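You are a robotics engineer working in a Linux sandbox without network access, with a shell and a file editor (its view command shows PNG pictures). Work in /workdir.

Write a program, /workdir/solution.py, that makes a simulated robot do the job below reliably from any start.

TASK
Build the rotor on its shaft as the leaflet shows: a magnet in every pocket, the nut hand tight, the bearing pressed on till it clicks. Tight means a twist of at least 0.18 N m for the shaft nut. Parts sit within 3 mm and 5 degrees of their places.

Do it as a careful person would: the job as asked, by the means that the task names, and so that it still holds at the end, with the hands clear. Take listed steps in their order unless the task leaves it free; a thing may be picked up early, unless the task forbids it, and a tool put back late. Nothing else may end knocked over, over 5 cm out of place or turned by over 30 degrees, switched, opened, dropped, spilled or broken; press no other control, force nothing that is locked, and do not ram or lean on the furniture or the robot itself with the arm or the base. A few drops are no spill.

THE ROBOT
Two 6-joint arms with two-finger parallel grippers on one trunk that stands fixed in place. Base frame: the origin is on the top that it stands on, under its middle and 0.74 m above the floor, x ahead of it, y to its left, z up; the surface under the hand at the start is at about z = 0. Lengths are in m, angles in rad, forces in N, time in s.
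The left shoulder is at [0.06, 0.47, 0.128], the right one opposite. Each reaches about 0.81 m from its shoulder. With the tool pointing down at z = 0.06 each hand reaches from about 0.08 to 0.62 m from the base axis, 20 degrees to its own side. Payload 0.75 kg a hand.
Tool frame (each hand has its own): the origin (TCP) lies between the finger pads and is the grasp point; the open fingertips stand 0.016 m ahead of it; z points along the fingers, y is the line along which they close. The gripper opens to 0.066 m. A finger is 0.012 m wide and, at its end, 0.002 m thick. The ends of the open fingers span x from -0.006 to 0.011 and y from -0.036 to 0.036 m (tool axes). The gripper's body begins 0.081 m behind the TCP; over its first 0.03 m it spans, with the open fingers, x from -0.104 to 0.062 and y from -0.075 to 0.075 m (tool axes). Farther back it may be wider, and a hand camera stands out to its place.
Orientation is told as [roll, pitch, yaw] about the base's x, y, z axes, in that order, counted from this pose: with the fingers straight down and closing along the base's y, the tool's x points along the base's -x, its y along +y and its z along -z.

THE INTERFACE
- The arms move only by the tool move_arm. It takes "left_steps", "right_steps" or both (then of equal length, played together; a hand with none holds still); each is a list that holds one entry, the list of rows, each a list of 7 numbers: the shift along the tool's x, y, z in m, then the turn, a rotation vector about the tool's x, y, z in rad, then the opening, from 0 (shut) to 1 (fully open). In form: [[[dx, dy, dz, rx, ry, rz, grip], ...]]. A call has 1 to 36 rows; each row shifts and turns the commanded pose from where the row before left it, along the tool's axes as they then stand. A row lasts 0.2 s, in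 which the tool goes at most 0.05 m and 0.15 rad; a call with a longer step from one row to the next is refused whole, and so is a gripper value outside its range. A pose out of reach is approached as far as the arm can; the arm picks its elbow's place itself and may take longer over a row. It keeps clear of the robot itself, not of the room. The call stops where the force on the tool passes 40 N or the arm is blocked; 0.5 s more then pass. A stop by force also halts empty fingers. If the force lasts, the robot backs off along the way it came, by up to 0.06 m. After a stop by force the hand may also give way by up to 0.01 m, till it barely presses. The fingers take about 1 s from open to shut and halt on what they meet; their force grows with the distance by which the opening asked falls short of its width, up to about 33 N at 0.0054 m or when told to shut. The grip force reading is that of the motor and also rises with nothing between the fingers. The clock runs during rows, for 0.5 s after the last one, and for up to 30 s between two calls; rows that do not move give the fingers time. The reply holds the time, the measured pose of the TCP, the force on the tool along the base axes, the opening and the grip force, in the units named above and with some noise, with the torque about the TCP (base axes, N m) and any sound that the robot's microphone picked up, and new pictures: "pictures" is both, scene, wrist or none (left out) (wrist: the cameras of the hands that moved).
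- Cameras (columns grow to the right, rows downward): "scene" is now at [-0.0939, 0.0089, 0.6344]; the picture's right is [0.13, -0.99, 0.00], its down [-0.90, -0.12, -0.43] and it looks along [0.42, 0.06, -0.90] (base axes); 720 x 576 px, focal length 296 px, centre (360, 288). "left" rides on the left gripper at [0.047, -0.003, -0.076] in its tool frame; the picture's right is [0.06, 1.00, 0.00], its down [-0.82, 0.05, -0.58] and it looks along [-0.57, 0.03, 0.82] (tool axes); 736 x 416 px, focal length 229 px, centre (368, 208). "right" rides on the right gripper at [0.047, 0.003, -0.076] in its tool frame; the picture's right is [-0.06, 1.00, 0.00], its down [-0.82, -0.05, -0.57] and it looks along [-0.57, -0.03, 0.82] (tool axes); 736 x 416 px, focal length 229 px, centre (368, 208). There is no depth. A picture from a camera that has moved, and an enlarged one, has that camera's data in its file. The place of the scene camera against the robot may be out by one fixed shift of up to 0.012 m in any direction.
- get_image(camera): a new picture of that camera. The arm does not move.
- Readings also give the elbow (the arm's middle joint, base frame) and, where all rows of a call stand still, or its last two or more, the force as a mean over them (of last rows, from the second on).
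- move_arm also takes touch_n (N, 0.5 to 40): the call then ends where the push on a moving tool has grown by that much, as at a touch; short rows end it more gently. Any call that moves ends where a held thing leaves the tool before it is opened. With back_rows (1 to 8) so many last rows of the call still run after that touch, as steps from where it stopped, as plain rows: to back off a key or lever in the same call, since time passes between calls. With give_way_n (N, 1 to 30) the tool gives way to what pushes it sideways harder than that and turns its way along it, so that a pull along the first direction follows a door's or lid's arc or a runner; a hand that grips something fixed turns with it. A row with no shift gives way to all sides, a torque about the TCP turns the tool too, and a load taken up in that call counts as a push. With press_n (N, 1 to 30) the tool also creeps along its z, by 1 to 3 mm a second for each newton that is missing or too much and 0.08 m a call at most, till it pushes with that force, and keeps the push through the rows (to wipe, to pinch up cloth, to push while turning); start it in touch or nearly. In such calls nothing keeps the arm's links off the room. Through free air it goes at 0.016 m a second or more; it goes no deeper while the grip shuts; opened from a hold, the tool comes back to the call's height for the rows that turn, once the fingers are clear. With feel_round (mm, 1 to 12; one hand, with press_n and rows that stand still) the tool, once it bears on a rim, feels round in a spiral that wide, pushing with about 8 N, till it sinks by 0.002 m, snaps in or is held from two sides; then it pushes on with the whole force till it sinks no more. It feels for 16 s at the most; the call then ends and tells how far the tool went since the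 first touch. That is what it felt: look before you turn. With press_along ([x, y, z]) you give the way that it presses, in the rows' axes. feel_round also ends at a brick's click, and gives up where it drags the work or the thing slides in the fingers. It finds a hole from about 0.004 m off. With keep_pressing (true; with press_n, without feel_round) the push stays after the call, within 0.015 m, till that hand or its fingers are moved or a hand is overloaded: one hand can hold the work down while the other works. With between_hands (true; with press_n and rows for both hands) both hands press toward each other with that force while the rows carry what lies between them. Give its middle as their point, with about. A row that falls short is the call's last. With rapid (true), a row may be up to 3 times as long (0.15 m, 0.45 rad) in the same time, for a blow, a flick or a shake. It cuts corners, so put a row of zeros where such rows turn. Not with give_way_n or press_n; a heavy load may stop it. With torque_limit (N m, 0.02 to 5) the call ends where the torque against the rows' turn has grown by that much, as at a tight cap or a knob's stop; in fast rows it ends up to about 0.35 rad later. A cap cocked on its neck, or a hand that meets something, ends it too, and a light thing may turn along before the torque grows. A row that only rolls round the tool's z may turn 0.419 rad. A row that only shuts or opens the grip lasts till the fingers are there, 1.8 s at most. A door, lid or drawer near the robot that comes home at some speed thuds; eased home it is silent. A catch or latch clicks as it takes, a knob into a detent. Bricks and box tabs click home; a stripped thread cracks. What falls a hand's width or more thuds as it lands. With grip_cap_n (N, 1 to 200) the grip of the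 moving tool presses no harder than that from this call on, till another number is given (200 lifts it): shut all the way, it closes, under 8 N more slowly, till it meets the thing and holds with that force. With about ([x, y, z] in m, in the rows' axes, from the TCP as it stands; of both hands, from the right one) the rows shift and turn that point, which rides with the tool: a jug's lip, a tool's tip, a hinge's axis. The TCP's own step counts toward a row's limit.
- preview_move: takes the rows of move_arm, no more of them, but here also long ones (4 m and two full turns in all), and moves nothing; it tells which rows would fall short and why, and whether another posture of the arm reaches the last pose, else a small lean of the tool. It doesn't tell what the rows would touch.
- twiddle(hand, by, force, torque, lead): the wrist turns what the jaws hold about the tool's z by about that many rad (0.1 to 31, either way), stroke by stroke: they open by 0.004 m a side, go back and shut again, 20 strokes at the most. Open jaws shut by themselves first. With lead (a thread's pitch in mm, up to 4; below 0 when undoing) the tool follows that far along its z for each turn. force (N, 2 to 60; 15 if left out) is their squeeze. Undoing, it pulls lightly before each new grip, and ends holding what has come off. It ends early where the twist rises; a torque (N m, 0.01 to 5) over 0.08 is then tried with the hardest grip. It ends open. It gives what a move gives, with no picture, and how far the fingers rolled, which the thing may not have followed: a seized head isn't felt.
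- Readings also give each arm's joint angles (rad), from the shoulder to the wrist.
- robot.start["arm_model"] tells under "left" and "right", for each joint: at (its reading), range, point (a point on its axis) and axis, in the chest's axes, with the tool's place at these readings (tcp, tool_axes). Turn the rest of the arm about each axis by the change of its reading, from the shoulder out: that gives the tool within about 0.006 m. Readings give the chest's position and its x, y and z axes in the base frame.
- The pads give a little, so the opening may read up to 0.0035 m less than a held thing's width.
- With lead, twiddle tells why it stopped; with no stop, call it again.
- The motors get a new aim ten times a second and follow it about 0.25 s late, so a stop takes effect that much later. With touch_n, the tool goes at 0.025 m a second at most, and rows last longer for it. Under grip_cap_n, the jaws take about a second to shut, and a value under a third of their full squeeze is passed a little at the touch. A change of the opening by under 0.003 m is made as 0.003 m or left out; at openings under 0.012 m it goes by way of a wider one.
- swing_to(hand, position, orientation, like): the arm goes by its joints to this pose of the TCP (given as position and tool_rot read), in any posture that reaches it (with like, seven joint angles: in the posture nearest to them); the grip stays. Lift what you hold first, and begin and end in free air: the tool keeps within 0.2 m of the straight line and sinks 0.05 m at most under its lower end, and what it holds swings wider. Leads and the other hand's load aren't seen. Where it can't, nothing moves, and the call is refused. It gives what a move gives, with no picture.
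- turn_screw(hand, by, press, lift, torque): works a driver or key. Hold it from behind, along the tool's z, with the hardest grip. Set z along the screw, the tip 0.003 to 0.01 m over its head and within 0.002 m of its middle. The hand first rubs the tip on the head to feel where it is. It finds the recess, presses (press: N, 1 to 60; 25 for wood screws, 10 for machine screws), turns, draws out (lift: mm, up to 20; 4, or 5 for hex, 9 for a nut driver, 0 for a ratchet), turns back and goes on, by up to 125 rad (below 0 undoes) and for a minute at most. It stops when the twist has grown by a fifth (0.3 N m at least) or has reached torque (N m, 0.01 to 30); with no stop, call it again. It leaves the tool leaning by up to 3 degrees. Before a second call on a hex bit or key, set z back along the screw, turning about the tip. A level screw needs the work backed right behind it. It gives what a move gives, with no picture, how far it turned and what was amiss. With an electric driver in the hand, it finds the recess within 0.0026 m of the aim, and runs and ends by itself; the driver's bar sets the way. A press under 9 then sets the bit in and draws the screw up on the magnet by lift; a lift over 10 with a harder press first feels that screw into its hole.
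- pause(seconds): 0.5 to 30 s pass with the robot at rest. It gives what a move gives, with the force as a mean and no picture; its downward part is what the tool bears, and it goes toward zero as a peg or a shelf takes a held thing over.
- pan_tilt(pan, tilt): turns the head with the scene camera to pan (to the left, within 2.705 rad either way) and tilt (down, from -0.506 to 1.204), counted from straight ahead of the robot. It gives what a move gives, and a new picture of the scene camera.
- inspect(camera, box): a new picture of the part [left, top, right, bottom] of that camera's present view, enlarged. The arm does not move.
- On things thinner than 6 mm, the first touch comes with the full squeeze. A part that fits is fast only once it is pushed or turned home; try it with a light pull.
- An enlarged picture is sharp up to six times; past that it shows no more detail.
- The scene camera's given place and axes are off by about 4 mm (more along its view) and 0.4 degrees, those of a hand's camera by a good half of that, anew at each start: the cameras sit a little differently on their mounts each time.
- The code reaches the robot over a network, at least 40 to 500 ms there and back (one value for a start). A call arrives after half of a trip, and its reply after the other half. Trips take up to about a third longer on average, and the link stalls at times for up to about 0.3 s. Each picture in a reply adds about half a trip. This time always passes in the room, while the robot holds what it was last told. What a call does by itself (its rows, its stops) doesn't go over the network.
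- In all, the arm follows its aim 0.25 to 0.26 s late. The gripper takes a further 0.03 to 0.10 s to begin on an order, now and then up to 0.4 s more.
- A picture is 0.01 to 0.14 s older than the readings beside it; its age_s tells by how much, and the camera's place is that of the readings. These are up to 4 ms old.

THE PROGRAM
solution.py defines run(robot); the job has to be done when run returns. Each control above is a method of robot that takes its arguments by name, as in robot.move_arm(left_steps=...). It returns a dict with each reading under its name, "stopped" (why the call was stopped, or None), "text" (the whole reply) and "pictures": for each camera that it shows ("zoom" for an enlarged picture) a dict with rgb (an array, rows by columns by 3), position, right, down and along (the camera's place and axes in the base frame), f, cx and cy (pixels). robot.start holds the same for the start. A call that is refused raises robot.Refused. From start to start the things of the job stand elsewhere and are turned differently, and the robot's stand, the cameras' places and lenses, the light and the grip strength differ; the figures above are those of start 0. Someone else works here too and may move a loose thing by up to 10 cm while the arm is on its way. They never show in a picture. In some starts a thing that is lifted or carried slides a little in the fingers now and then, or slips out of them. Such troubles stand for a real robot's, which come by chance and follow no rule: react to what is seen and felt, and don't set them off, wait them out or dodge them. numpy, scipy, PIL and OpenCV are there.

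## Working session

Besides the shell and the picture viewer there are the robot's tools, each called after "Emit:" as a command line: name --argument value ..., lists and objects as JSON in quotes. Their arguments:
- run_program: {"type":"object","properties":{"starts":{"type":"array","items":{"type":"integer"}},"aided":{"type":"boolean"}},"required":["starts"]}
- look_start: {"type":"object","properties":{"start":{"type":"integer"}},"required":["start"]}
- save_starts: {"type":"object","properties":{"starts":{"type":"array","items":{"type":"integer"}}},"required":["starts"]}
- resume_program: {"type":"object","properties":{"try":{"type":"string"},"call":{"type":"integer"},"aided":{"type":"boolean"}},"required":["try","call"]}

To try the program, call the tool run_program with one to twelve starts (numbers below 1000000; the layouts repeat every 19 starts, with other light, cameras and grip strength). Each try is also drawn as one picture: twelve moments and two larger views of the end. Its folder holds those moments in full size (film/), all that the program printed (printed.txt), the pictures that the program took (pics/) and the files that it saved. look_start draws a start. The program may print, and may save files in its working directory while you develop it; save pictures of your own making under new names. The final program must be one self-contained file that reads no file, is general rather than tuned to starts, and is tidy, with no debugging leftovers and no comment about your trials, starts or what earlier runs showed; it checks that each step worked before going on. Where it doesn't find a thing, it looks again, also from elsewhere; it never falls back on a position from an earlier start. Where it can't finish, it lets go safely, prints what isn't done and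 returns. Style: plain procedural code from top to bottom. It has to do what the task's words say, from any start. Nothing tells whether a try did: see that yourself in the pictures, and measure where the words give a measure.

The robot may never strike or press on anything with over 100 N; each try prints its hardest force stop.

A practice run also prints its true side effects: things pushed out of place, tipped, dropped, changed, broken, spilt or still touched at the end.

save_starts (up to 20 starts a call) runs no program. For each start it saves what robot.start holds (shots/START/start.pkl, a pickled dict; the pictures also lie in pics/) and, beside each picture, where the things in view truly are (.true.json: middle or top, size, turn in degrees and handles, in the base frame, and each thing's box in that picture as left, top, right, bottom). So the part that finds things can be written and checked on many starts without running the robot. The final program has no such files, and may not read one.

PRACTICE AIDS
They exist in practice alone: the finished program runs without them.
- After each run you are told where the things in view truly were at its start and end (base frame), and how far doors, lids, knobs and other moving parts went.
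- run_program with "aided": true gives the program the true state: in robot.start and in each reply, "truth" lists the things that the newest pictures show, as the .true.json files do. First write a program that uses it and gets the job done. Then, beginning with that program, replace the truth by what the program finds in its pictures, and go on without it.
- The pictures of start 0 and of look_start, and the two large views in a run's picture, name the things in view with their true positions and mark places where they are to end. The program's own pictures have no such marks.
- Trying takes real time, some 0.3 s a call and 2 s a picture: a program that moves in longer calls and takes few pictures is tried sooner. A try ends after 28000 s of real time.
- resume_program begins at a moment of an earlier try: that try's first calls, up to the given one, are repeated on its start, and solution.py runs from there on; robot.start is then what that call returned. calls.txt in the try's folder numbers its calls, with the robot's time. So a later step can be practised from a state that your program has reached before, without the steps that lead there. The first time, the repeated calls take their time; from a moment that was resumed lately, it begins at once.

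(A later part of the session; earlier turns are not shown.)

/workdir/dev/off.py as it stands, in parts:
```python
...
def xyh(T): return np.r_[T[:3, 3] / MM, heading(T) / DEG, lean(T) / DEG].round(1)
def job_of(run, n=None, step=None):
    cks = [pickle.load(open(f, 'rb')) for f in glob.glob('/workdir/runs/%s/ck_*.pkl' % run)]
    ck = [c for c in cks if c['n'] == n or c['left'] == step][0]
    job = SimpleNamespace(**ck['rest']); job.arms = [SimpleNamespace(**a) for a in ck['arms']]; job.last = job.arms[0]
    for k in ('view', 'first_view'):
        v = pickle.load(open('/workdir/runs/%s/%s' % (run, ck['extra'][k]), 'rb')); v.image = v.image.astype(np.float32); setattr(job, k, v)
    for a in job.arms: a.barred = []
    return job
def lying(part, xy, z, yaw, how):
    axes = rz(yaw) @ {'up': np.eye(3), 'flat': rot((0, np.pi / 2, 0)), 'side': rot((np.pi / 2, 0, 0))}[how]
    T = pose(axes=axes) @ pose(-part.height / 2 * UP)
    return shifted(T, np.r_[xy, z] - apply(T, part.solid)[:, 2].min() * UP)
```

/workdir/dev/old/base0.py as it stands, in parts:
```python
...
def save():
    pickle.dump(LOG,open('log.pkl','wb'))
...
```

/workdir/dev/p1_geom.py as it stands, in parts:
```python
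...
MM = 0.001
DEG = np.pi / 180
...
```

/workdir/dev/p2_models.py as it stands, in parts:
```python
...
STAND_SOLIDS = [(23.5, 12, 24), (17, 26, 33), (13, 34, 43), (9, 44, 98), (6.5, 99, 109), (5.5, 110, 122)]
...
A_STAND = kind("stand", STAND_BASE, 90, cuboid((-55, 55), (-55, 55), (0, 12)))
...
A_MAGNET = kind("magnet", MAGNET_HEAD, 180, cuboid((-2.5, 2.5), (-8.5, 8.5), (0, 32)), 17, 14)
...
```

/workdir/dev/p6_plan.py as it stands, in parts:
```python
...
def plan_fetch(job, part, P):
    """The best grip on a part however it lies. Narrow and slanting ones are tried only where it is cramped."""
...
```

```bash
cd /workdir && cat dev/p4_arm.py; cat dev/build.sh; cat dev/off.py
```

```text
# ---------------------------------------------------------------- the arms
# The motors' readings are off by an angle at each joint. "Read" poses are in the robot's terms,
# all others are true ones. Each joint trails its command, by a lag that is learnt for either way.

FRICTION = np.array([3, 10, 5, 3, 4, 4]) * 1e-3
LOADED = np.array([8, 57, 50, 30, 23, 15]) * 1e-3  # the most that a load adds to the lag
FINEST = np.array([0.8, 3, 1.2, 1.5, 1.5, 4]) * 1e-3  # a joint isn't asked to turn by less
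STIFFNESS = np.array([150, 200, 170, 60, 80, 7])  # N m for each rad of lag


def read_pose(reply, name):
    axes = Rotation.from_euler("xyz", reply[name + "_tool_rot"]).as_matrix() @ FINGERS_DOWN
    return pose(reply[name + "_position"], axes)


def make_arm(robot, name):
    model, chest = robot.start["arm_model"][name], np.array(robot.start["chest position"])
    used = [k for k, axis in enumerate(model["axis"]) if any(axis)]
    axes, points, at, limits = (np.array(model[key], float)[used] for key in ("axis", "point", "at", "range"))
    if axes[5] @ model["tool_axes"][2] < 0:  # the last joint is to count about the tool's z
        axes[5], at[5] = -axes[5], -at[5]
    home = pose(model["tcp"] + chest, Rotation.from_matrix(np.transpose(model["tool_axes"])).as_matrix())
    arm = SimpleNamespace(robot=robot, name=name, side=1 if name == "left" else -1,
                          axes=unit(axes), points=points + chest, at=at, limits=limits, home=home,
                          offsets=np.zeros(6), shift=np.zeros(3), lag=np.array([-FRICTION, FRICTION]),
                          aim=read_pose(robot.start, name), opening=FULL_GAP, barred=[], clicked=False, cast=1.0)
    arm.lens = robot.start["pictures"][name]
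    arm.mount = inv(arm.aim) @ camera_pose(arm.lens)
    take_readings(arm, robot.start)
    return arm


def forward(arm, joints):
    """The tool's pose at these joint angles, and how it is nudged by a turn of each joint."""
    T, axes, points = np.eye(4), [], []
    for axis, point, R in zip(arm.axes, arm.points, rot(arm.axes * (joints - arm.at)[:, None])):
        axes.append(T[:3, :3] @ axis)
        points.append(apply(T, point))
        T = T @ pose(point - R @ point, R)
    T = T @ arm.home
    return T, np.c_[np.cross(axes, T[:3, 3] - np.array(points)), axes].T


def bearing(arm, T):
    x, y, _ = apply(T, (0, 0, -WRIST)) - arm.points[1]
    return np.arctan2(y, x)


def roll(arm, T):
    """About the last joint's angle for this pose."""
    turn = heading(T @ inv(arm.home)) - bearing(arm, T) + bearing(arm, arm.home)
    return wrap(arm.at[5] - turn)


def inverse(arm, T):
    """The joint angles that bring the tool to this pose, or as near as they can."""
    joints = np.r_[arm.at[:5], roll(arm, T)]
    joints[0] += arm.axes[0, 2] * (bearing(arm, T) - bearing(arm, arm.home))
    for _ in range(20):
        here, J = forward(arm, joints)
        step = np.linalg.solve(J.T @ J + 1e-6 * np.eye(6), J.T @ difference(T, here))
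        joints += step * min(1, 0.4 / max(np.abs(step).max(), 1e-9))
        if np.abs(step).max() < 1e-5:
            break
    return wrap(joints)


def joints_for(arm, T):
    """What the joints read when the tool truly is at this pose."""
    return wrap(inverse(arm, shifted(T, -arm.shift)) - arm.offsets)


def true_pose(arm, joints):
    return shifted(forward(arm, joints + arm.offsets)[0], arm.shift)


def take_readings(arm, reply):
    arm.reply = reply
    arm.read = read_pose(reply, arm.name)
    arm.joints = inverse(arm, arm.read)
    arm.tool = true_pose(arm, arm.joints)
    arm.gap = reply[arm.name + "_finger_gap"]
    arm.clicked |= bool(re.search("heard:.*(snap|click)", reply["text"]))


def force_on(arm):
    return arm.reply.get(arm.name + "_mean force", arm.reply[arm.name + "_wrist_force"])


def command(arm, aims, rest=2, **options):
    """Takes the commanded pose through the given read poses, a row for each, and then rests.
    Rows are rounded as the robot takes them, so that the commanded pose stays known."""
    steps = []
    for aim in aims:
        whole = inv(arm.aim) @ aim
        for left in range(int(max(norm(whole[:3, 3]) / 0.049, norm(rotvec(whole)) / 0.147)) + 1, 0, -1):
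            whole = inv(arm.aim) @ aim
            steps.append(np.r_[np.round(whole[:3, 3] / left, 4), np.round(rotvec(whole) / left, 3)])
            arm.aim = arm.aim @ pose(steps[-1][:3], rot(steps[-1][3:]))
    rows = [[*map(float, step), float(np.clip(arm.opening / FULL_GAP, 0, 1))] for step in steps + [np.zeros(6)] * rest]
    for k in range(0, len(rows), 36):
        reply = arm.robot.move_arm(**{arm.name + "_steps": [rows[k:k + 36]]}, **options)
        take_readings(arm, reply)
        if reply["stopped"]:
            arm.aim = arm.read
            if arm.opening == 0 and "left the tool" in reply["text"]:
                raise Slipped
            return False
        if "as far as the arm can" in reply["text"]:
            arm.aim = forward(arm, arm.joints + arm.lag.mean(0))[0]
            return False
    return True


def line(arm, A, B, stride):
    """Poses on the straight way from A to B. The tool turns the way that its last joint allows."""
    turn = wrap(bearing(arm, B) - bearing(arm, A)) - joints_for(arm, B)[5] + joints_for(arm, A)[5]
    swing = rotvec(rz(-turn) @ B[:3, :3] @ A[:3, :3].T)
    shift = B[:3, 3] - A[:3, 3]
    count = int(max(norm(shift) / stride, (abs(turn) + norm(swing)) / 0.125)) + 1
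    shares = np.arange(1, count + 1) / count
    return [pose(A[:3, 3] + s * shift, rz(s * turn) @ rot(s * swing) @ A[:3, :3]) for s in shares]


def hand_pose(position, yaw):
    """The tool with its fingers straight down. At yaw 0 its camera is on the side of -x."""
    return pose(position, rz(yaw) @ FINGERS_DOWN)


def aim_anew(arm, aim):
    """Names the commanded pose outright, so that it is known again."""
    angles = Rotation.from_matrix(aim[:3, :3] @ FINGERS_DOWN).as_euler("xyz")
    posture = [*map(float, arm.reply[arm.name + "_joint angles"])]
    reply = arm.robot.swing_to(hand=arm.name, position=aim[:3, 3].tolist(), orientation=angles.tolist(), like=posture)
    take_readings(arm, reply)
    arm.aim = arm.read if reply["stopped"] else aim


def learn_lag(arm, goal, sense):
    """Learns from how far the joints, last turned in this sense, have stayed short of the goal. A joint that
    trails in free air by more than any lag explains shows that the commanded pose is not where it was thought."""
    rates = np.where(np.array([[-1], [1]]) == sense, 0.8, 0.3 * np.abs(sense))
    arm.lag += rates * np.clip(goal - arm.joints, -0.03, 0.03)
    half = np.clip(np.diff(arm.lag, axis=0)[0] / 2, 0.3 * FRICTION, 2.5 * FRICTION)
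    arm.lag = np.clip(arm.lag.mean(0), -LOADED, LOADED) + [-half, half]
    trail = inverse(arm, arm.aim) - arm.joints
    lost = np.abs(trail) > LOADED + 3.5 * FRICTION
    if lost.any() and arm.tool[2, 3] > CRUISE - 0.02:
        log('RESYNC', arm.name, (trail / MM).round(), lost, xyh(arm.tool), (arm.lag.mean(0) / MM).round())  #D
        with suppress(arm.robot.Refused):
            aim_anew(arm, forward(arm, arm.joints + np.where(lost, sense * FRICTION, trail))[0])
            arm.lag = np.where(lost, [-FRICTION, FRICTION], arm.lag)
            log('  anew', ((inverse(arm, arm.aim) - arm.joints) / MM).round(), xyh(arm.tool))  #D


def drive(arm, path, rest=2, learn=True, **options):
    """Takes the joints through a path of readings, kept off their ends, with each command ahead by the joint's lag."""
    path = np.clip(path, *(arm.limits + (0.06, -0.06)).T)
    aims, reached, sense = [], arm.joints, np.zeros(6)
    for joints in path:
        going = np.abs(joints - reached) > FINEST
        sense, reached = np.where(going, np.sign(joints - reached), sense), np.where(going, joints, reached)
        aims.append(forward(arm, joints + arm.lag.mean(0) + sense * np.diff(arm.lag, axis=0)[0] / 2)[0])
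    done = command(arm, aims, rest, **options)
    if done and learn:
        learn_lag(arm, path[-1], sense)
    return done


def move(arm, T, stride=0.035, **options):
    return drive(arm, [joints_for(arm, P) for P in line(arm, arm.tool, T, stride)], **options)


def settle(arm, T, slack, tries=8):
    """Brings the tool to within slack of the pose: sideways (mm), in height (mm), in turn (degrees)."""
    weights = 1 / (np.repeat(slack, (2, 1, 3)) * np.repeat([MM, DEG], 3))
    for _ in range(tries):
        miss = difference(T, arm.tool) * weights
        if max(norm(miss[:2]), abs(miss[2]), norm(miss[3:])) < 1:
            return True
        J = forward(arm, arm.joints + arm.offsets)[1] * weights[:, None]
        step = np.linalg.solve(J.T @ J + np.diag((0.025 / FINEST) ** 2), J.T @ miss)
        for _ in range(2):
            free = np.abs(step) > FINEST
            step = np.linalg.solve((J * free).T @ (J * free) + np.diag((0.025 / FINEST) ** 2), (J * free).T @ miss)
        if not drive(arm, [arm.joints + step]):
            break
    return False


def glide(arm, T, slack):
    """On to the pose along its z in short steps, each of which corrects the one before.
    Tells whether the way was free."""
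    rise = (arm.tool[:3, 3] - T[:3, 3]) @ -T[:3, 2]
    for left in np.linspace(rise, 0, max(1, round(rise / 0.0045)) + 1)[1:]:
        step, lag = shifted(T, -left * T[:3, 2]), arm.lag.copy()
        done = move(arm, step)
        state(arm, 'glide', step)  #D
        short, force = (step[:3, 3] - arm.tool[:3, 3]) @ T[:3, 2], force_on(arm)[2]
        if arm.reply["stopped"] or (short > 0.002 and force > 12) or (short > 0.005 and (force > 7 or not done)):
            arm.lag = lag
            return False
    if slack:
        settle(arm, T, (slack, 1.5, 0.8), 4)
    return True


def touch_down(arm, T, way, beyond):
    """Nears the pose along the way in short steps, till the tool bears on something or is that far beyond.
    Tells whether it bears."""
    if move(arm, shifted(T, -0.012 * way), 0.005):
        settle(arm, shifted(T, -0.012 * way), (1.2, 2, 1), 4)
    free = min(force_on(arm)[2], 1)
    for depth in np.arange(-0.009, beyond, 0.003):
        if arm.reply["stopped"]:
            return True
        step = shifted(T, depth * way)
        move(arm, step, 0.003, learn=False, rest=3)
        state(arm, 'touch', step)  #D
        if force_on(arm)[2] - free > (4 if depth > -0.004 else 8):
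            return True
    return False


def push(arm, T, force):
    """Stays at the pose and bears down with that force."""
    joints = joints_for(arm, T)
    return drive(arm, [joints - force * forward(arm, joints + arm.offsets)[1][2] / STIFFNESS], rest=3, learn=False)


def relax(arm):
    """Takes the strain off the arm, whether or not it still holds anything."""
    with suppress(Slipped):
        drive(arm, [arm.joints], learn=False)


def spare_reach(arm, T):
    return STRETCH - norm(apply(T, (0, 0, -WRIST)) - arm.shift - arm.points[1])


def within_reach(arm, T):
    """The pose, drawn toward the shoulder if need be."""
    while spare_reach(arm, T) < 0.005:
        T = shifted(T, rz(bearing(arm, T)) @ (-0.003, 0, 0))
    return T


def at_height(T, z):
    return shifted(T, (z - T[2, 3]) * UP)


def is_tilted(T):
    """Whether the fingers are far from pointing straight down."""
    return np.pi - lean(T) > 12 * DEG


def is_at(arm, T, slack):
    return norm(difference(T, arm.tool) * np.repeat((1, 0.1), 3)) < slack


def cross(arm, T):
    """Through free air to the pose: on a straight line or, with tilted fingers, by an even turn of all joints."""
    if not is_tilted(arm.tool) and not is_tilted(T):
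        return move(arm, T)
    goal = joints_for(arm, T)
    count = int(np.abs(goal - arm.joints).max() / 0.07) + 2
    return drive(arm, list(np.linspace(arm.joints, goal, count)[1:]))


def gets_to(arm, T):
    """Up, across and down to the pose. After a stop it tries again from higher up, and by way of
    the open middle where the robot's own body is in the way. Tells whether the hand got there."""
    for height in CRUISE + 0.035 * (is_tilted(arm.tool) or is_tilted(T)) + np.array([0, 0.025, 0.05]):
        if "robot's body" in arm.reply["text"] and arm.tool[2, 3] > 0.15:
            command(arm, [shifted(arm.read, 0.04 * unit(arm.read[:3, 3] * (1, 1, 0) + (0.05, 0, 0)) + 0.015 * UP)])
            cross(arm, hand_pose((0.24, 0.15 * arm.side, 0.21), 0))
        start, end = (within_reach(arm, at_height(P, max(height, P[2, 3]))) for P in (arm.tool, T))
        if arm.tool[2, 3] < height - 0.01 and not move(arm, start, 0.02, rest=0, learn=False) and arm.reply["stopped"]:
            continue
        if not cross(arm, end) and (arm.reply["stopped"] or not is_at(arm, end, 0.03)):
            continue
        if norm(end[:3, 3] - T[:3, 3]) < 0.001 or move(arm, T, 0.02):
            return True
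        if not arm.reply["stopped"]:
            return is_at(arm, T, 0.012)
    if arm.reply["stopped"]:
        raise Trouble("something is in the %s hand's way" % arm.name)
    return False


def travel(arm, T):
    if not gets_to(arm, T):
        raise Trouble("the %s arm does not reach far enough" % arm.name)


def park(arm):
    place = hand_pose((0.27, 0.44 * arm.side, 0.22), 0)
    if norm(arm.tool[:3, 3] - place[:3, 3]) > 0.04:
        travel(arm, place)


def set_opening(arm, gap):
    arm.opening = gap
    with suppress(Slipped):
        command(arm, [], rest=3)


#!/bin/bash
# usage: build.sh            debug build
#        build.sh clean      final build
#        build.sh RUN CALL   debug build that resumes from a checkpoint
cd /workdir
if [ "$1" = clean ]; then cat dev/p[1-9]_*.py | grep -v '  #D$' > solution.py
else
  cat dev/p[1-9]_*.py dev/debug.py > solution.py
  [ -n "$1" ] && echo "RESUME = '/workdir/runs/$1/ck_$2.pkl'" >> solution.py
fi
python3 -m py_compile solution.py
# offline harness: the program's functions with a job from a checkpoint
import glob, pickle, os, sys, time
for _f in sorted(glob.glob('/workdir/dev/p[1-9]_*.py')):
    exec(compile(''.join(l for l in open(_f) if not l.rstrip().endswith('#D')), _f, 'exec'))
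np.set_printoptions(precision=2, suppress=True, linewidth=200)
def xyh(T): return np.r_[T[:3, 3] / MM, heading(T) / DEG, lean(T) / DEG].round(1)
def job_of(run, n=None, step=None):
    cks = [pickle.load(open(f, 'rb')) for f in glob.glob('/workdir/runs/%s/ck_*.pkl' % run)]
    ck = [c for c in cks if c['n'] == n or c['left'] == step][0]
    job = SimpleNamespace(**ck['rest']); job.arms = [SimpleNamespace(**a) for a in ck['arms']]; job.last = job.arms[0]
    for k in ('view', 'first_view'):
        v = pickle.load(open('/workdir/runs/%s/%s' % (run, ck['extra'][k]), 'rb')); v.image = v.image.astype(np.float32); setattr(job, k, v)
    for a in job.arms: a.barred = []
    return job
def lying(part, xy, z, yaw, how):
    axes = rz(yaw) @ {'up': np.eye(3), 'flat': rot((0, np.pi / 2, 0)), 'side': rot((np.pi / 2, 0, 0))}[how]
    T = pose(axes=axes) @ pose(-part.height / 2 * UP)
    return shifted(T, np.r_[xy, z] - apply(T, part.solid)[:, 2].min() * UP)
```

```bash
cd /workdir && cat dev/debug.py; for d in runs/*; do s=${d##*start}; if [ $((s%19)) = 13 ]; then echo $d $(ls $d | grep -c '^ck_'); fi; done
```

```text
# ================================================================ DEBUG
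import pickle, time, functools, os, traceback
from PIL import Image
np.set_printoptions(precision=2, suppress=True, linewidth=220)
U = np.repeat([MM, DEG], 3)
DBG = SimpleNamespace(log=open('log.txt', 'w'), n=0, robot=None, views=[], t=0.0, p=0)
def log(*a):
    print('[%3d %5.0fs]' % (DBG.n, DBG.t), *a, file=DBG.log); DBG.log.flush()
def xyh(T):
    return None if T is None else np.r_[T[:3, 3] / MM, heading(T) / DEG, lean(T) / DEG].round(1)
class Spy:
    def __init__(s, robot):
        s._r = robot; s.start = robot.start; s.Refused = robot.Refused
    def __getattr__(s, name):
        f = getattr(s._r, name)
        def g(**kw):
            DBG.n += 1
            r = f(**kw)
            if name in ('inspect', 'get_image', 'pan_tilt') or r.get('pictures'):
                META.setdefault('pics', {})[DBG.n] = DBG.p; DBG.p += len(r['pictures'])
            DBG.t = r.get('time_s', DBG.t); DBG.truth = r.get('truth', getattr(DBG, 'truth', None))
            extra = [l for l in r.get('text', '').split('\n') if not l.startswith(('time_s', 'left_', 'right_', 'chest', 'head', 'stops so far', 'truth', 'left joints', 'right joints'))]
            if name not in ('inspect', 'get_image') and (extra or r.get('stopped')): log('   >>', name, extra or r.get('stopped'))
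            return r
        return g
def wrapped(name):
    def deco(w):
        f = globals()[name]
        globals()[name] = functools.wraps(f)(lambda *a, **k: w(f, *a, **k))
    return deco
@wrapped('make_view')
def _(f, picture, camera):
    v = f(picture, camera); v.n = DBG.n; v.pic = {k: picture[k] for k in ('f', 'cx', 'cy')}; v.items = []; v.arm = None; v.truth = getattr(DBG, 'truth', None)
    DBG.views.append(v)
    if len(DBG.views) > 3: flush(DBG.views.pop(0))
    return v
@wrapped('hand_view')
def _(f, arm, *a, **k):
    v = f(arm, *a, **k); v.arm = dict(tool=arm.tool.copy(), gap=arm.gap, mount=arm.mount.copy(), name=arm.name); return v
@wrapped('support')
def _(f, view, T, edges):
    r = f(view, T, edges)
    if hasattr(view, 'items'): view.items.append((r, T, edges))
    return r
META = {}
def flush(v):
    best = {}
    for r, T, e in v.items:
        key = (len(e) // 30, tuple(np.round(T[:2, 3] / 0.03)))
        if key not in best or r[0] > best[key][0][0]: best[key] = (r, T, e)
    items = sorted(best.values(), key=lambda x: -x[0][0])[:12]
    META[v.n] = dict(truth=v.truth, camera=v.camera, pic=v.pic, arm=v.arm, items=[(r, T, e.astype(np.float32)) for r, T, e in items])
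    if v.image.shape[1] > 1000: Image.fromarray(np.clip(v.image ** 2 / 255, 0, 255).astype(np.uint8)).save('scene_%03d.jpg' % v.n, quality=95)
@wrapped('find_in_scene')
def _(f, view, part, *a, **k):
    t = time.process_time(); r = f(view, part, *a, **k); log('scene', part.name, [xyh(T) for T in r], '%.1fs' % (time.process_time() - t)); return r
@wrapped('locate')
def _(f, view, part, *a, **k):
    r = f(view, part, *a, **k); log('  locate', part.name, ['%.2f %s' % (s, xyh(T)[:4]) for s, T in r[:4]]); return r
@wrapped('solve_offsets')
def _(f, arm, stand, sights):
    before = difference(true_pose(arm, sights[-1][0]) @ sights[-1][1], stand) / U
    f(arm, stand, sights); log('calib', arm.name, 'miss', before, 'offsets', arm.offsets / DEG, arm.shift / MM)
@wrapped('face_key')
def _(f, stand, views):
    r = f(stand, views); log('stand', xyh(r)); return r
def state(arm, tag, T=None):
    r = arm.reply
    log('  ', tag, 'z %.1f' % (arm.tool[2, 3] / MM), '' if T is None else (difference(arm.tool, T) / U).round(1), 'F', r.get(arm.name + '_mean force', r.get(arm.name + '_wrist_force')), 'gap %.1f' % (arm.gap / MM))
@wrapped('drive')
def _(f, arm, path, rest=2, learn=True, **k):
    q0, a0, lag = arm.joints.copy(), inverse(arm, arm.aim), arm.lag.copy()
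    r = f(arm, path, rest, learn, **k)
    META.setdefault('drives', []).append(dict(n=DBG.n, arm=arm.name, q0=q0, a0=a0, goal=path[-1], rows=len(path), aim=inverse(arm, arm.aim), q1=arm.joints.copy(), lag=lag, learn=learn, done=r, gap=arm.gap, J=forward(arm, arm.joints)[1], w=np.r_[arm.reply.get(arm.name + '_mean force', arm.reply[arm.name + '_wrist_force']), arm.reply[arm.name + '_ft_torque']]))
    return r
RESUME = HOOK = None
def checkpoint(job, extra=None):
    arms = [{k: v for k, v in vars(a).items() if k not in ('robot', 'reply')} for a in job.arms]
    rest = {k: v for k, v in vars(job).items() if k not in ('robot', 'arms', 'steps', 'last', 'view', 'first_view')}
    for v in (job.first_view, job.view):
        vf = os.path.abspath('view_%d.pkl' % v.n)
        if not os.path.exists(vf): pickle.dump(SimpleNamespace(**dict(vars(v), items=[], image=np.round(v.image).astype(np.uint8))), open(vf, 'wb'))
    extra = dict(view='view_%d.pkl' % job.view.n, first_view='view_%d.pkl' % job.first_view.n, last=getattr(getattr(job, 'last', None), 'name', None))
    pickle.dump(dict(arms=arms, rest=rest, left=len(job.steps) + 1, done=len(STEPS) - len(job.steps), n=DBG.n, extra=extra), open('ck_%d.pkl' % DBG.n, 'wb'))
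def truth_of(part, T):
    ts = [t for t in (getattr(DBG, 'truth', None) or []) if part.name in t['name']]
    if not ts: return ''
    c = apply(T, (0, 0, part.height / 2)); t = min(ts, key=lambda t: norm(np.array(t['centre']) - c))
    return 'TRUE %s %s' % (np.round(np.array(t['centre']) * 1000).astype(int), t['yaw']) + (' tilt %s' % t['tilt'] if t.get('tilt') else '')
@wrapped('run')
def _(f, robot):
    global prepare, make_arm
    spy = Spy(robot)
    if RESUME:
        ck = pickle.load(open(RESUME, 'rb')); DBG.n = ck['n']
        def make_arm(robot, name):
            a = SimpleNamespace(robot=robot, **[a for a in ck['arms'] if a['name'] == name][0]); a.reply = robot.start; a.clicked = False; a.cast = getattr(a, 'cast', 0.87); return a
        def prepare(job):
            vars(job).update(ck['rest']); job.steps = job.steps[ck.get('done', 13 - ck['left']):]
            for k in ('view', 'first_view'):
                v = pickle.load(open(os.path.dirname(RESUME) + '/' + ck['extra'][k], 'rb')); v.image = v.image.astype(np.float32); v.cast = getattr(v, 'cast', 0.89); setattr(job, k, v)
            job.last = ([a for a in job.arms if a.name == ck['extra']['last']] + [None])[0]
            if HOOK: exec(HOOK, globals(), dict(job=job, robot=robot))
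    try:
        f(spy)
    finally:
        for v in DBG.views: flush(v)
        pickle.dump(META, open('meta.pkl', 'wb'))
runs/024_start13 13
runs/031_start13 13
runs/032_start51 5
runs/035_start70 4
runs/036_start70 1
runs/037_start89 13
runs/039_start89 13
runs/040_start108 13
runs/042_start1001 0
runs/043_start1001 3
runs/044_start1001 0
runs/045_start1020 0
runs/052_start127 13
runs/065_start1039 0
runs/066_start1058 0
runs/071_start1077 0
runs/077_start146 12
runs/078_start1096 0
runs/079_start1096 0
runs/080_start1115 0
runs/081_start1115 12
runs/082_start1115 0
runs/083_start1115 0
runs/084_start1134 0
```

```bash
cd /workdir && cat dev/p9_z_run.py; cat dev/p7_handle.py
```

```text
# ---------------------------------------------------------------- the job


HEAD_POSES = [(0.0, 1.15), (0.35, 1.0), (-0.35, 1.0)]  # pan, tilt
WANTED = [  # what is to be found, how many of it, and how high they lie
    (A_STAND, 1, 0), (A_TRAY, 1, 0), (A_DISC, 2, PEG), (A_STACK, 1, 0), (A_BEARING, 1, 0), (A_NUT, 1, 0)]


def find_things(job):
    """Finds the things on the table, with the head turned another way if some aren't seen.
    Loose parts that are still missing are searched for with the hands' cameras when their turn comes."""
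    found = {part.name: [] for part, _, _ in WANTED}
    for job.head in HEAD_POSES:
        job.first_view = job.view = survey(job)
        job.camera_error = camera_error(job.view)
        job.view.camera = shifted(job.view.camera, job.camera_error)
        job.sheets = hide_sheets(job.view)
        for part, count, rest in WANTED:
            found[part.name] = max(find_in_scene(job.view, part, count, rest), found[part.name], key=len)
        if all(len(found[part.name]) == count for part, count, _ in WANTED):
            break
    if not found["stand"] or not found["tray"]:
        raise Trouble("the shaft's stand or the magnets' tray is not to be seen")
    job.stand, job.tray = (pose(T[:3, 3] * (1, 1, 0), rz(heading(T))) for T in found["stand"] + found["tray"])
    job.lying = dict(found, magnet=[job.tray @ T for T in TRAY_SLOTS])
    job.pegs = [P[:3, 3] * (1, 1, 0) for P in job.lying["disc"]]
    job.homes = loose_solids(job)
    job.built = [apply(job.stand, cylinder(*size)) for size in STAND_SOLIDS]


def prepare(job):
    """Finds the things, calibrates both arms on the stand, and sees where the shaft's key is."""
    find_things(job)
    views = []
    for arm in job.arms[::-1]:
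        use(job, arm)
        views += calibrate(arm, job.stand)
    job.stand = face_key(job.stand, views)


def bring(job, part, place):
    """Takes a part of this kind to its place on the stand."""
    seat = job.stand @ place
    astray = None
    for _ in range(12):
        if astray is not None or not job.lying[part.name]:
            recover(job, part, job.stand[:3, 3] if astray is None else astray, seat)
        arm, P, at_once = choose(job, part, seat)
        use(job, arm)
        astray = None
        if not go_over(job, arm, part, P, seat):
            continue
        try:
            held = take(job, arm, part, P, seat)
            if held is None:
                let_go(arm, open_for(part))
                astray = P[:3, 3]
            elif not at_once or not mount(job, arm, part, held, seat):
                relay(job, arm, part, held)
            elif is_seated(job, arm, part, seat):
                break
            else:
                astray = arm.tool[:3, 3]
        except Slipped:
            log('SLIPPED', xyh(arm.tool))  #D
            astray = arm.tool[:3, 3]
            let_go(arm, open_for(part))
            if norm(astray[:2] - seat[:2, 3]) < 0.02 and is_seated(job, arm, part, seat):
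                break
    else:
        raise Trouble("the %s does not get to its place" % part.name)
    job.built.append(apply(seat, part.solid))


def fit_bearing(job):
    """Puts the bearing on and presses it till it clicks. Its faces look alike, but it clicks one way up only:
    if it stays silent, it is taken off, turned over and put on again."""
    place = pose(BEARING_CATCH * UP)
    for arm in job.arms:
        arm.clicked = False
    for _ in range(5):
        bring(job, A_BEARING, place)
        if any(press_home(job) for _ in range(2)):
            print("The bearing is home, with a click.")
            return
        job.built.pop()
        recover(job, A_BEARING, (job.stand @ place)[:3, 3], job.stand @ place)
        turn_over(job, A_BEARING)
    raise Trouble("the bearing does not click")


STEPS = [("first disc", bring, A_DISC, pose(COLLAR * UP)),
         ("stack", bring, A_STACK, pose(STACK_FOOT * UP)),
         *(("magnet %d" % (k + 1), bring, A_MAGNET, pose(STACK_FOOT * UP) @ T) for k, T in enumerate(POCKETS)),
         ("second disc", bring, A_DISC, pose(STACK_TOP * UP)),
         ("nut", bring, A_NUT, pose(THREAD_START * UP)),
         ("tightening the nut", screw_down),
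         ("bearing", fit_bearing)]


def build(job):
    while job.steps:
        _, action, *details = job.steps[0]
        log('=====', job.steps[0][0], 'checkpoint', DBG.n); checkpoint(job)  #D
        action(job, *details)
        job.steps.pop(0)
    for arm in job.arms:
        park(arm)


def set_down(job, arm):
    """Lowers what the hand still holds onto a bare place, unless it is on the shaft."""
    on_shaft = norm(arm.tool[:2, 3] - job.stand[:2, 3]) < 0.03 and arm.tool[2, 3] < SHAFT_TIP + TIPS
    for spot in [] if on_shaft else free_spots(job, arm.tool[:3, 3])[:1]:
        T = pose(spot + 0.05 * UP, arm.tool[:3, :3])
        travel(arm, shifted(T, 0.02 * UP))
        touch_down(arm, T, -UP, 0.045)


def withdraw(job, arm):
    """Lets go as gently as may be and takes the hand away."""
    failures = Trouble, Slipped, job.robot.Refused
    if arm.opening == 0 and arm.gap > 0.002:
        with suppress(*failures):
            set_down(job, arm)
    with suppress(*failures):
        let_go(arm, min(arm.gap + 0.012, FULL_GAP))
        park(arm)


def run(robot):
    arms = [make_arm(robot, name) for name in ("left", "right")]
    job = SimpleNamespace(robot=robot, arms=arms, last=None, failed=[], steps=list(STEPS))
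    try:
        prepare(job)
        build(job)
    except (Trouble, Slipped, robot.Refused) as trouble:
        log('TROUBLE', repr(trouble), traceback.format_exc())  #D
        print("Not done:", ", ".join(step[0] for step in job.steps), "-", str(trouble) or "a part has slipped")
        for arm in sorted(arms, key=lambda arm: arm is not job.last):
            withdraw(job, arm)
# ---------------------------------------------------------------- taking and putting down


def see_keyway(view, part, T):
    """The part's pose, turned so that its x points to its keyway."""
    options, scores = turned(T, np.arange(0, 360, part.period or 3)), []
    for P in options:
        offset, contrast, _, _ = measure(view, P, KEYWAYS[part.name], 0.8 * MM)
        scores.append(np.sum(np.sqrt(contrast) * np.exp(-(offset / (0.5 * MM)) ** 2)))
    log('keyway', np.sort(scores)[::-1][:8] / len(part.detail))  #D
    edges, starts = np.vstack([part.outline, part.detail]), turned(options[np.argmax(scores)], (0, -3, 3))
    fits = [fit(view, P, edges, (1, 1, 1, 0.3, 0.3, 5), (0.8, 0.6, 0.5, 0.4)) for P in starts]
    return max(fits, key=lambda P: closeness(view, P, edges))


def see_lying(arm, part, P, half):
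    """The pose of the part that lies upright, if the hand's camera finds it within half of P."""
    view = hand_view(arm, P[:3, 3] + part.height / 2 * UP, max(part.radius, part.height / 2) + half)
    share, T = locate(view, part, [P[:3, 3]], half, max(0.001, part.radius / 25), 6)[0]
    log('lying', part.name, '%.2f' % share, xyh(T), truth_of(part, T))  #D
    if share < 0.6:
        return None
    if part.name in KEYWAYS:
        return see_keyway(view, part, T)
    return min(turned(T, np.arange(0, 360, part.period or 10)), key=lambda Q: abs(wrap(heading(Q) - heading(P))))


def holds(arm, part):
    return abs(arm.gap + 0.0008 - part.width) < 0.003


def see_held(arm, part, held, just_taken=False):
    """The part's pose in the tool's frame. Just taken, it is at the height at which it lay; later it may have slid."""
    if not holds(arm, part):
        raise Slipped
    view = hand_view(arm, apply(arm.tool @ held, (0, 0, part.height / 2)), max(part.radius, part.height / 2) + 0.01)
    view.camera, view.hidden[:] = arm.mount, 0
    edges = part.outline if just_taken else np.vstack([part.outline, part.detail])
    slides = np.arange(-3, max(10, (part.height - part.tips) / MM), 1.5)
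    if just_taken:
        doubt, changes = (2, 0.5, 0.5, 0.4, 0.4, 3), [(x, 0) for x in (0, 0.7, -0.7, 1.5, -1.5)]
    else:
        doubt, changes = (0.4, 0.5, 1.5, 0.5, 0.5, 1.5), [(0, z) for z in slides]
    results = []
    for x, z in changes:
        T = fit(view, shifted(held, (x * MM, 0, z * MM)), edges, doubt, (1, 0.6, 0.5, 0.4))
        results.append((closeness(view, T, edges) - 0.02 * abs(x) - 0.01 * min(abs(z), 8), T))
    if not just_taken and max(share for share, _ in results) < 0.55:
        shifts = cuboid(np.arange(-13, 14), [0], slides)
        T = closest_fit(view, turned(held, range(-15, 16, 3)), edges, shifts, (1, 0.5, 1.5, 1, 3, 3))
        results.append((closeness(view, T, edges) - 0.15, T))
    share, T = max(results, key=lambda entry: entry[0])
    log('held', part.name, '%.2f %.2f' % (share, support(view, T, edges)[0]), (difference(T, held) / U).round(1), 'in hand', T[:3, 3] / MM, 'at', xyh(arm.tool @ T), truth_of(part, arm.tool @ T))  #D
    return T if share > 0.3 else held


def use(job, arm):
    job.last = arm
    for other in job.arms:
        if other is not arm:
            park(other)


def forget(job, part, P):
    job.lying[part.name] = [Q for Q in job.lying[part.name] if Q is not P]


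def let_go(arm, gap):
    """Opens to the gap and takes the hand up. Fingers that have shut on nothing
    rise before they open, as they may be in the bore of what they have lost."""
    relax(arm)
    if arm.gap < 0.002:
        with suppress(Slipped):
            move(arm, shifted(arm.tool, 0.015 * UP), 0.005, learn=False)
    set_opening(arm, gap)
    move(arm, within_reach(arm, at_height(arm.tool, max(0.15, arm.tool[2, 3]))), 0.01)


def lifts(arm, way):
    """Takes up what has just been gripped, along the way, unless a light pull shows that it is fast."""
    start = arm.tool
    for rise in (0.005, 0.009):
        move(arm, shifted(start, rise * way), learn=False, rest=3)
        state(arm, 'lift', shifted(start, rise * way))  #D
        if force_on(arm)[2] < -10 and arm.tool[2, 3] < start[2, 3] + rise * way[2] / 2:
            return False
    move(arm, shifted(start, 0.025 * way), 0.006, rest=1)
    return True


def go_over(job, arm, part, P, seat):
    """Takes the open hand over the part. Tells whether the arm gets there."""
    grasp = grasp_pose(part, P, best_turn(job, arm, part, P, seat)[0])
    over = at_height(grasp, max(0.075, P[2, 3] + part.height + 0.035))
    arm.opening = open_for(part)
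    if gets_to(arm, over):
        return True
    arm.barred.append(grasp)
    return False


def take(job, arm, part, P, seat):
    """Picks up the upright part under the hand, that was seen at P. Gives its pose in the tool's frame, or None."""
    hover = arm.tool[2, 3]
    forget(job, part, P)
    P = see_lying(arm, part, P, 0.008 if part is A_MAGNET else 0.02)
    if P is None:
        return None
    turn = best_turn(job, arm, part, P, seat)[0]
    above = shifted(grasp_pose(part, P, turn), (part.height - part.tips + 0.005) * UP)
    if abs(roll(arm, above) - arm.joints[5]) > 25 * DEG:
        if not gets_to(arm, at_height(above, hover)):
            arm.barred.append(grasp_pose(part, P, turn))
            return None
    else:
        move(arm, at_height(above, hover), rest=0, learn=False)
    move(arm, above, 0.01)
    settle(arm, above, (1, 2, 1), 4)
    P = see_lying(arm, part, P, 0.005)
    if P is None:
        return None
    grasp = grasp_pose(part, P, turn)
    if not glide(arm, grasp, 0.8):
        return None
    state(arm, 'settled', grasp)  #D
    set_opening(arm, 0)
    state(arm, 'shut', grasp)  #D
    if not holds(arm, part):
        return None
    held = inv(arm.tool) @ P
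    held[1, 3] = 0
    held = see_held(arm, part, held, just_taken=True)
    move(arm, shifted(grasp, 0.025 * UP), 0.006, rest=1)
    return held


def put_down(job, arm, part, held, axes, gap):
    """Sets the held part on a free spot, with these axes but for a turn about the vertical. Gives its pose."""
    for _ in range(4):
        T = plan_put(job, arm, part, held, axes, gap)
        log('put at', xyh(T), xyh(T @ held))  #D
        if gets_to(arm, shifted(T, 0.03 * UP)):
            touch_down(arm, T, -UP, 0.012)
        if arm.gap < 0.002:
            raise Slipped
        if is_at(arm, T, 0.018):
            P = arm.tool @ held
            let_go(arm, gap)
            return shifted(P, -apply(P, part.solid)[:, 2].min() * UP)
        arm.barred.append(T)
    raise Trouble("the %s hand finds no place to put the %s down" % (arm.name, part.name))


def relay(job, arm, part, held):
    """Puts the upright part down where either hand can take it."""
    job.lying[part.name].append(levelled(part, put_down(job, arm, part, held, np.eye(3), open_for(part))))
```

```bash
cd /workdir && cat > /tmp/t1.py <<'E'
exec(open('/workdir/dev/off.py').read())
job = job_of('081_start1115', step=11)
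print('stand', xyh(job.stand), 'mag', A_MAGNET.solid.min(0), A_MAGNET.solid.max(0), 'stand solid', A_STAND.solid.min(0), A_STAND.solid.max(0), STAND_SOLIDS)
print([ (a.name, a.shift/MM) for a in job.arms])
off = job.stand[:2,3]-(0.1,-0.05)
for yaw in (0, 45, 90, 135):
    P = lying(A_MAGNET, np.array((0.056,-0.039))+off, 0.012, yaw*DEG, 'side')
    t=time.time(); p = plan_fetch(job, A_MAGNET, P)
    print(yaw, P[:3,2], '%.3f %.3f'%(p.worth,p.room), p.arm.name, xyh(p.tool), p.gap, '%.1fs'%(time.time()-t))
E
python3 /tmp/t1.py; sed -n 1,200p dev/p2_models.py | grep -n -i "finger\|FINGER\|TIPS\|WRIST" 
```

```text
stand [101.2 -42.4   0.  179.9   0. ] mag [-0.   -0.01  0.  ] [0.   0.01 0.03] stand solid [-0.06 -0.06  0.  ] [0.06 0.06 0.01] [(23.5, 12, 24), (17, 26, 33), (13, 34, 43), (9, 44, 98), (6.5, 99, 109), (5.5, 110, 122)]
[('left', array([-6.32,  8.12,  1.1 ])), ('right', array([-0.15,  8.91, -1.41]))]
0 [ 0. -1.  0.] -0.016 -0.016 left [ 60.7 -31.4  30.8   0.  180. ] 0.044 5.0s
45 [ 0.71 -0.71  0.  ] -0.020 -0.020 left [ 59.7 -33.9  30.8   0.  180. ] 0.017000000000000008 5.2s
90 [ 1. -0.  0.] -0.016 -0.016 left [ 60.7 -31.4  30.8   0.  180. ] 0.017000000000000005 5.3s
135 [0.71 0.71 0.  ] -0.022 -0.019 left [ 60.3 -33.2  30.8   0.  180. ] 0.039203721666762795 5.3s
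122:def finger_edges(gap):
123:    """The fingertips' outline as the hand's camera sees it, in the tool's frame."""
135:def finger_solids(gap):
136:    """Corner points of each finger, in the tool's frame."""
142:def kind(name, outline, period, solid, width=0, tips=0, pad=3.5, detail=np.zeros((0, 12))):
144:    tips: the fingertips' height over the underside. pad: the part's place along the tool's x.
148:                           width=width * MM, tips=tips * MM, pad=pad * MM)
```

```bash
cd /workdir && python3 - <<'E'
from PIL import Image
ims=[Image.open('runs/084_start1134/pics/%s_zoom.png'%n).convert('RGB') for n in ('211','222','227','264')]
w,h=ims[0].size
M=Image.new('RGB',(2*w,2*h))
for k,i in enumerate(ims): M.paste(i,(k%2*w,k//2*h))
M.save('/tmp/m.png')
E
grep -h -i "robot's body" runs/*/log.txt | cut -c1-260 | sed 's/^\[[^]]*\]//' | sort | uniq -c | sort -rn | head -8
```

```text
     19     >> move_arm ["right hand out of reach, approached as far as the arm can: row 1 (row 1: the arm would meet the robot's body; short by 0.005 m and 0.0 rad)"]
     12     >> move_arm ["right hand out of reach, approached as far as the arm can: row 1 (row 1: the arm would meet the robot's body; short by 0.032 m and 0.052 rad)"]
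     10     >> move_arm ["right hand out of reach, approached as far as the arm can: row 1 (row 1: the arm would meet the robot's body; short by 0.039 m and 0.07 rad)"]
      8     >> move_arm ["right hand out of reach, approached as far as the arm can: row 1 (row 1: the arm would meet the robot's body; short by 0.04 m and 0.07 rad)"]
      7     >> move_arm ["right hand out of reach, approached as far as the arm can: row 1 (row 1: the arm would meet the robot's body; short by 0.004 m and 0.0 rad)"]
      6     >> move_arm ["right hand out of reach, approached as far as the arm can: row 1 (row 1: the arm would meet the robot's body; short by 0.006 m and 0.035 rad)"]
      5     >> move_arm ["right hand out of reach, approached as far as the arm can: row 1 (row 1: the arm would meet the robot's body; short by 0.035 m and 0.052 rad)"]
      5     >> move_arm ["right hand out of reach, approached as far as the arm can: row 1 (row 1: the arm would meet the robot's body; short by 0.033 m and 0.052 rad)"]
```

View /tmp/m.png

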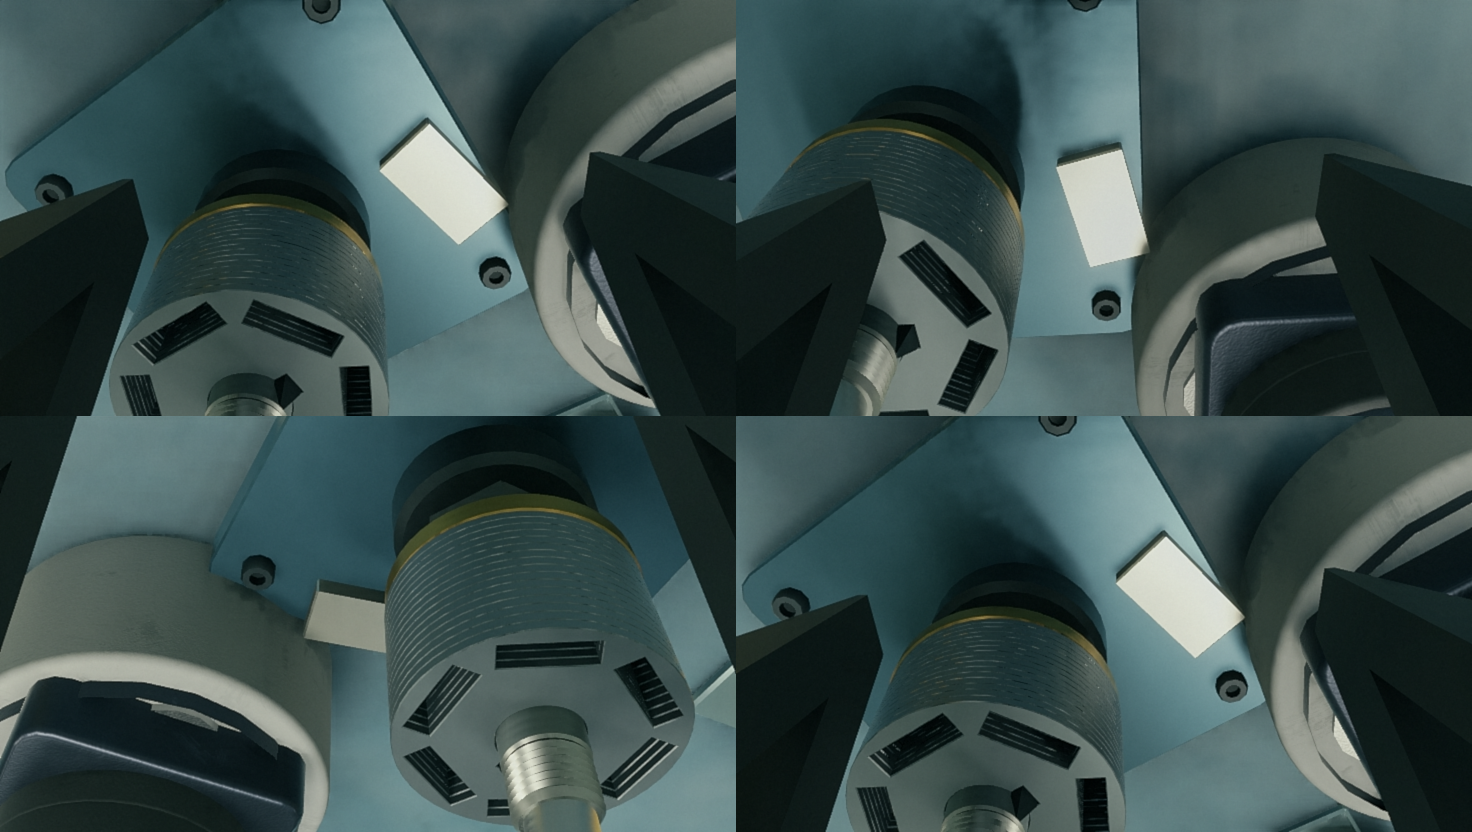

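```bash
cd /workdir && nproc && cat dev/survey.py && sed -n 118,160p dev/p2_models.py && python3 - <<'E'
import glob,collections
best={}
for d in sorted(glob.glob('runs/*')):
    n=len(glob.glob(d+'/ck_*.pkl'))
    if n>=10 and glob.glob(d+'/view_*.pkl'): best[int(d.split('start')[1])%19]=d[5:]
print(best,len(best))
E
```

```text
2
# replays the surveys of a run from its saved pictures
exec(open('/workdir/dev/off.py').read())
import json
from PIL import Image
def load(path):
    d=json.load(open(path+'.json'))
    for k in ('position','right','down','along'): d[k]=np.array(d[k])
    d['rgb']=np.array(Image.open(path+'.png').convert('RGB'))
    return d
def pics(run):
    return sorted((f[:-4] for f in glob.glob(run+'/pics/*.png') if not f.split('/')[-1].startswith('000')),key=lambda f:(int(f.split('/')[-1].split('_')[0]),f))
class Replay:
    def __init__(s,run,first,off=np.zeros(3)):
        s.files,s.n,s.off=pics(run),first,off
    def next(s,kind):
        f=s.files[s.n]; s.n+=1; assert f.endswith(kind),f
        d=load(f); d['position']=d['position']+s.off
        return {'pictures':{kind:d}}
    def get_image(s,camera): return s.next('scene')
    def inspect(s,camera,box): return s.next('zoom')
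def surveys(run):
    F=pics(run)
    return [i for i in range(1,len(F)-1) if F[i-1].endswith('scene') and F[i].endswith('scene') and F[i+1].endswith('zoom')]
POCKET_RIM = rectangle(2.73, 8.76, 32, 1, "top", DARK)
POCKETS = [pose(axes=rz((30 + 60 * k) * DEG)) @ pose((20.74 * MM, 0, 0)) for k in range(6)]


def finger_edges(gap):
    """The fingertips' outline as the hand's camera sees it, in the tool's frame."""
    edges = []
    for side in (1, -1):
        y = side * gap / 2 / MM
        corners = [(14.53, y + side * 14.6, -13.7), (8.48, y + side * 1.25, 16.3),
                   (8.48, y, 16.3), (-1.42, y, 16.3), (-8.17, y, -23.7)]
        for k in (0, 2, 3):
            a, b = corners[k:k + 2][::side]
            edges.append(segment(a, b, 14, (0, 0, -1), DARK))
    return np.vstack(edges)


def finger_solids(gap):
    """Corner points of each finger, in the tool's frame."""
    sections = [((-1.7, 8.7), 2, 16.5), ((-8.5, 15), 15.5, -14), ((-20, 27), 27, -50), ((-24, 26), 27, -68)]
    return [np.vstack([cuboid(xs, side * (gap / 2 / MM + np.array([0, thick])), [z]) for xs, thick, z in sections])
            for side in (1, -1)]


def kind(name, outline, period, solid, width=0, tips=0, pad=3.5, detail=np.zeros((0, 12))):
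    """period: the turn after which the outline repeats (degrees, 0 if round). width: across the grip.
    tips: the fingertips' height over the underside. pad: the part's place along the tool's x.
    detail: more edges, for a close look. A part is sided where it matters which of its faces is up."""
    return SimpleNamespace(name=name, outline=outline, period=period, solid=solid, detail=detail, sided=False,
                           radius=norm(solid[:, :2]).max(), height=solid[:, 2].max(),
                           width=width * MM, tips=tips * MM, pad=pad * MM)


A_STAND = kind("stand", STAND_BASE, 90, cuboid((-55, 55), (-55, 55), (0, 12)))
A_TRAY = kind("tray", TRAY, 180, cuboid((-42, 42), (-72, 72), (0, 13.5)))
A_DISC = kind("disc", DISC_RIM, 0, cylinder(27, 0, 6), 54, 0, detail=np.vstack([DISC_BORE, DISC_KEYWAY]))
A_STACK = kind("stack", STACK, 60, cylinder(27, 0, 32), 54, 12, detail=STACK_KEYWAY)
A_MAGNET = kind("magnet", MAGNET_HEAD, 180, cuboid((-2.5, 2.5), (-8.5, 8.5), (0, 32)), 17, 14)
A_NUT = kind("nut", NUT, 60, cylinder(13.86, 0, 9, 6), 24, 1.5, pad=0, detail=NUT_TOP)
A_BEARING = kind("bearing", BEARING, 0, cylinder(16, 0, 10), 32, 1.5)
LOOSE = (A_DISC, A_STACK, A_MAGNET, A_NUT, A_BEARING)
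ANY_WAY = {  # outlines that hold however the part lies, and whatever it lies on
    "disc": np.vstack([DISC_RIM, DISC_BORE]) * np.repeat((1, 0), (9, 3)),
{6: '069_start139', 2: '077_start154', 13: '081_start1115', 0: '077_start152', 1: '077_start153', 12: '069_start145', 16: '077_start149', 4: '077_start156', 10: '069_start143', 11: '069_start144', 14: '077_start147', 15: '077_start148', 17: '077_start150', 18: '077_start151', 3: '077_start155', 5: '069_start138', 7: '069_start140', 8: '072_start1072', 9: '069_start142'} 19
```

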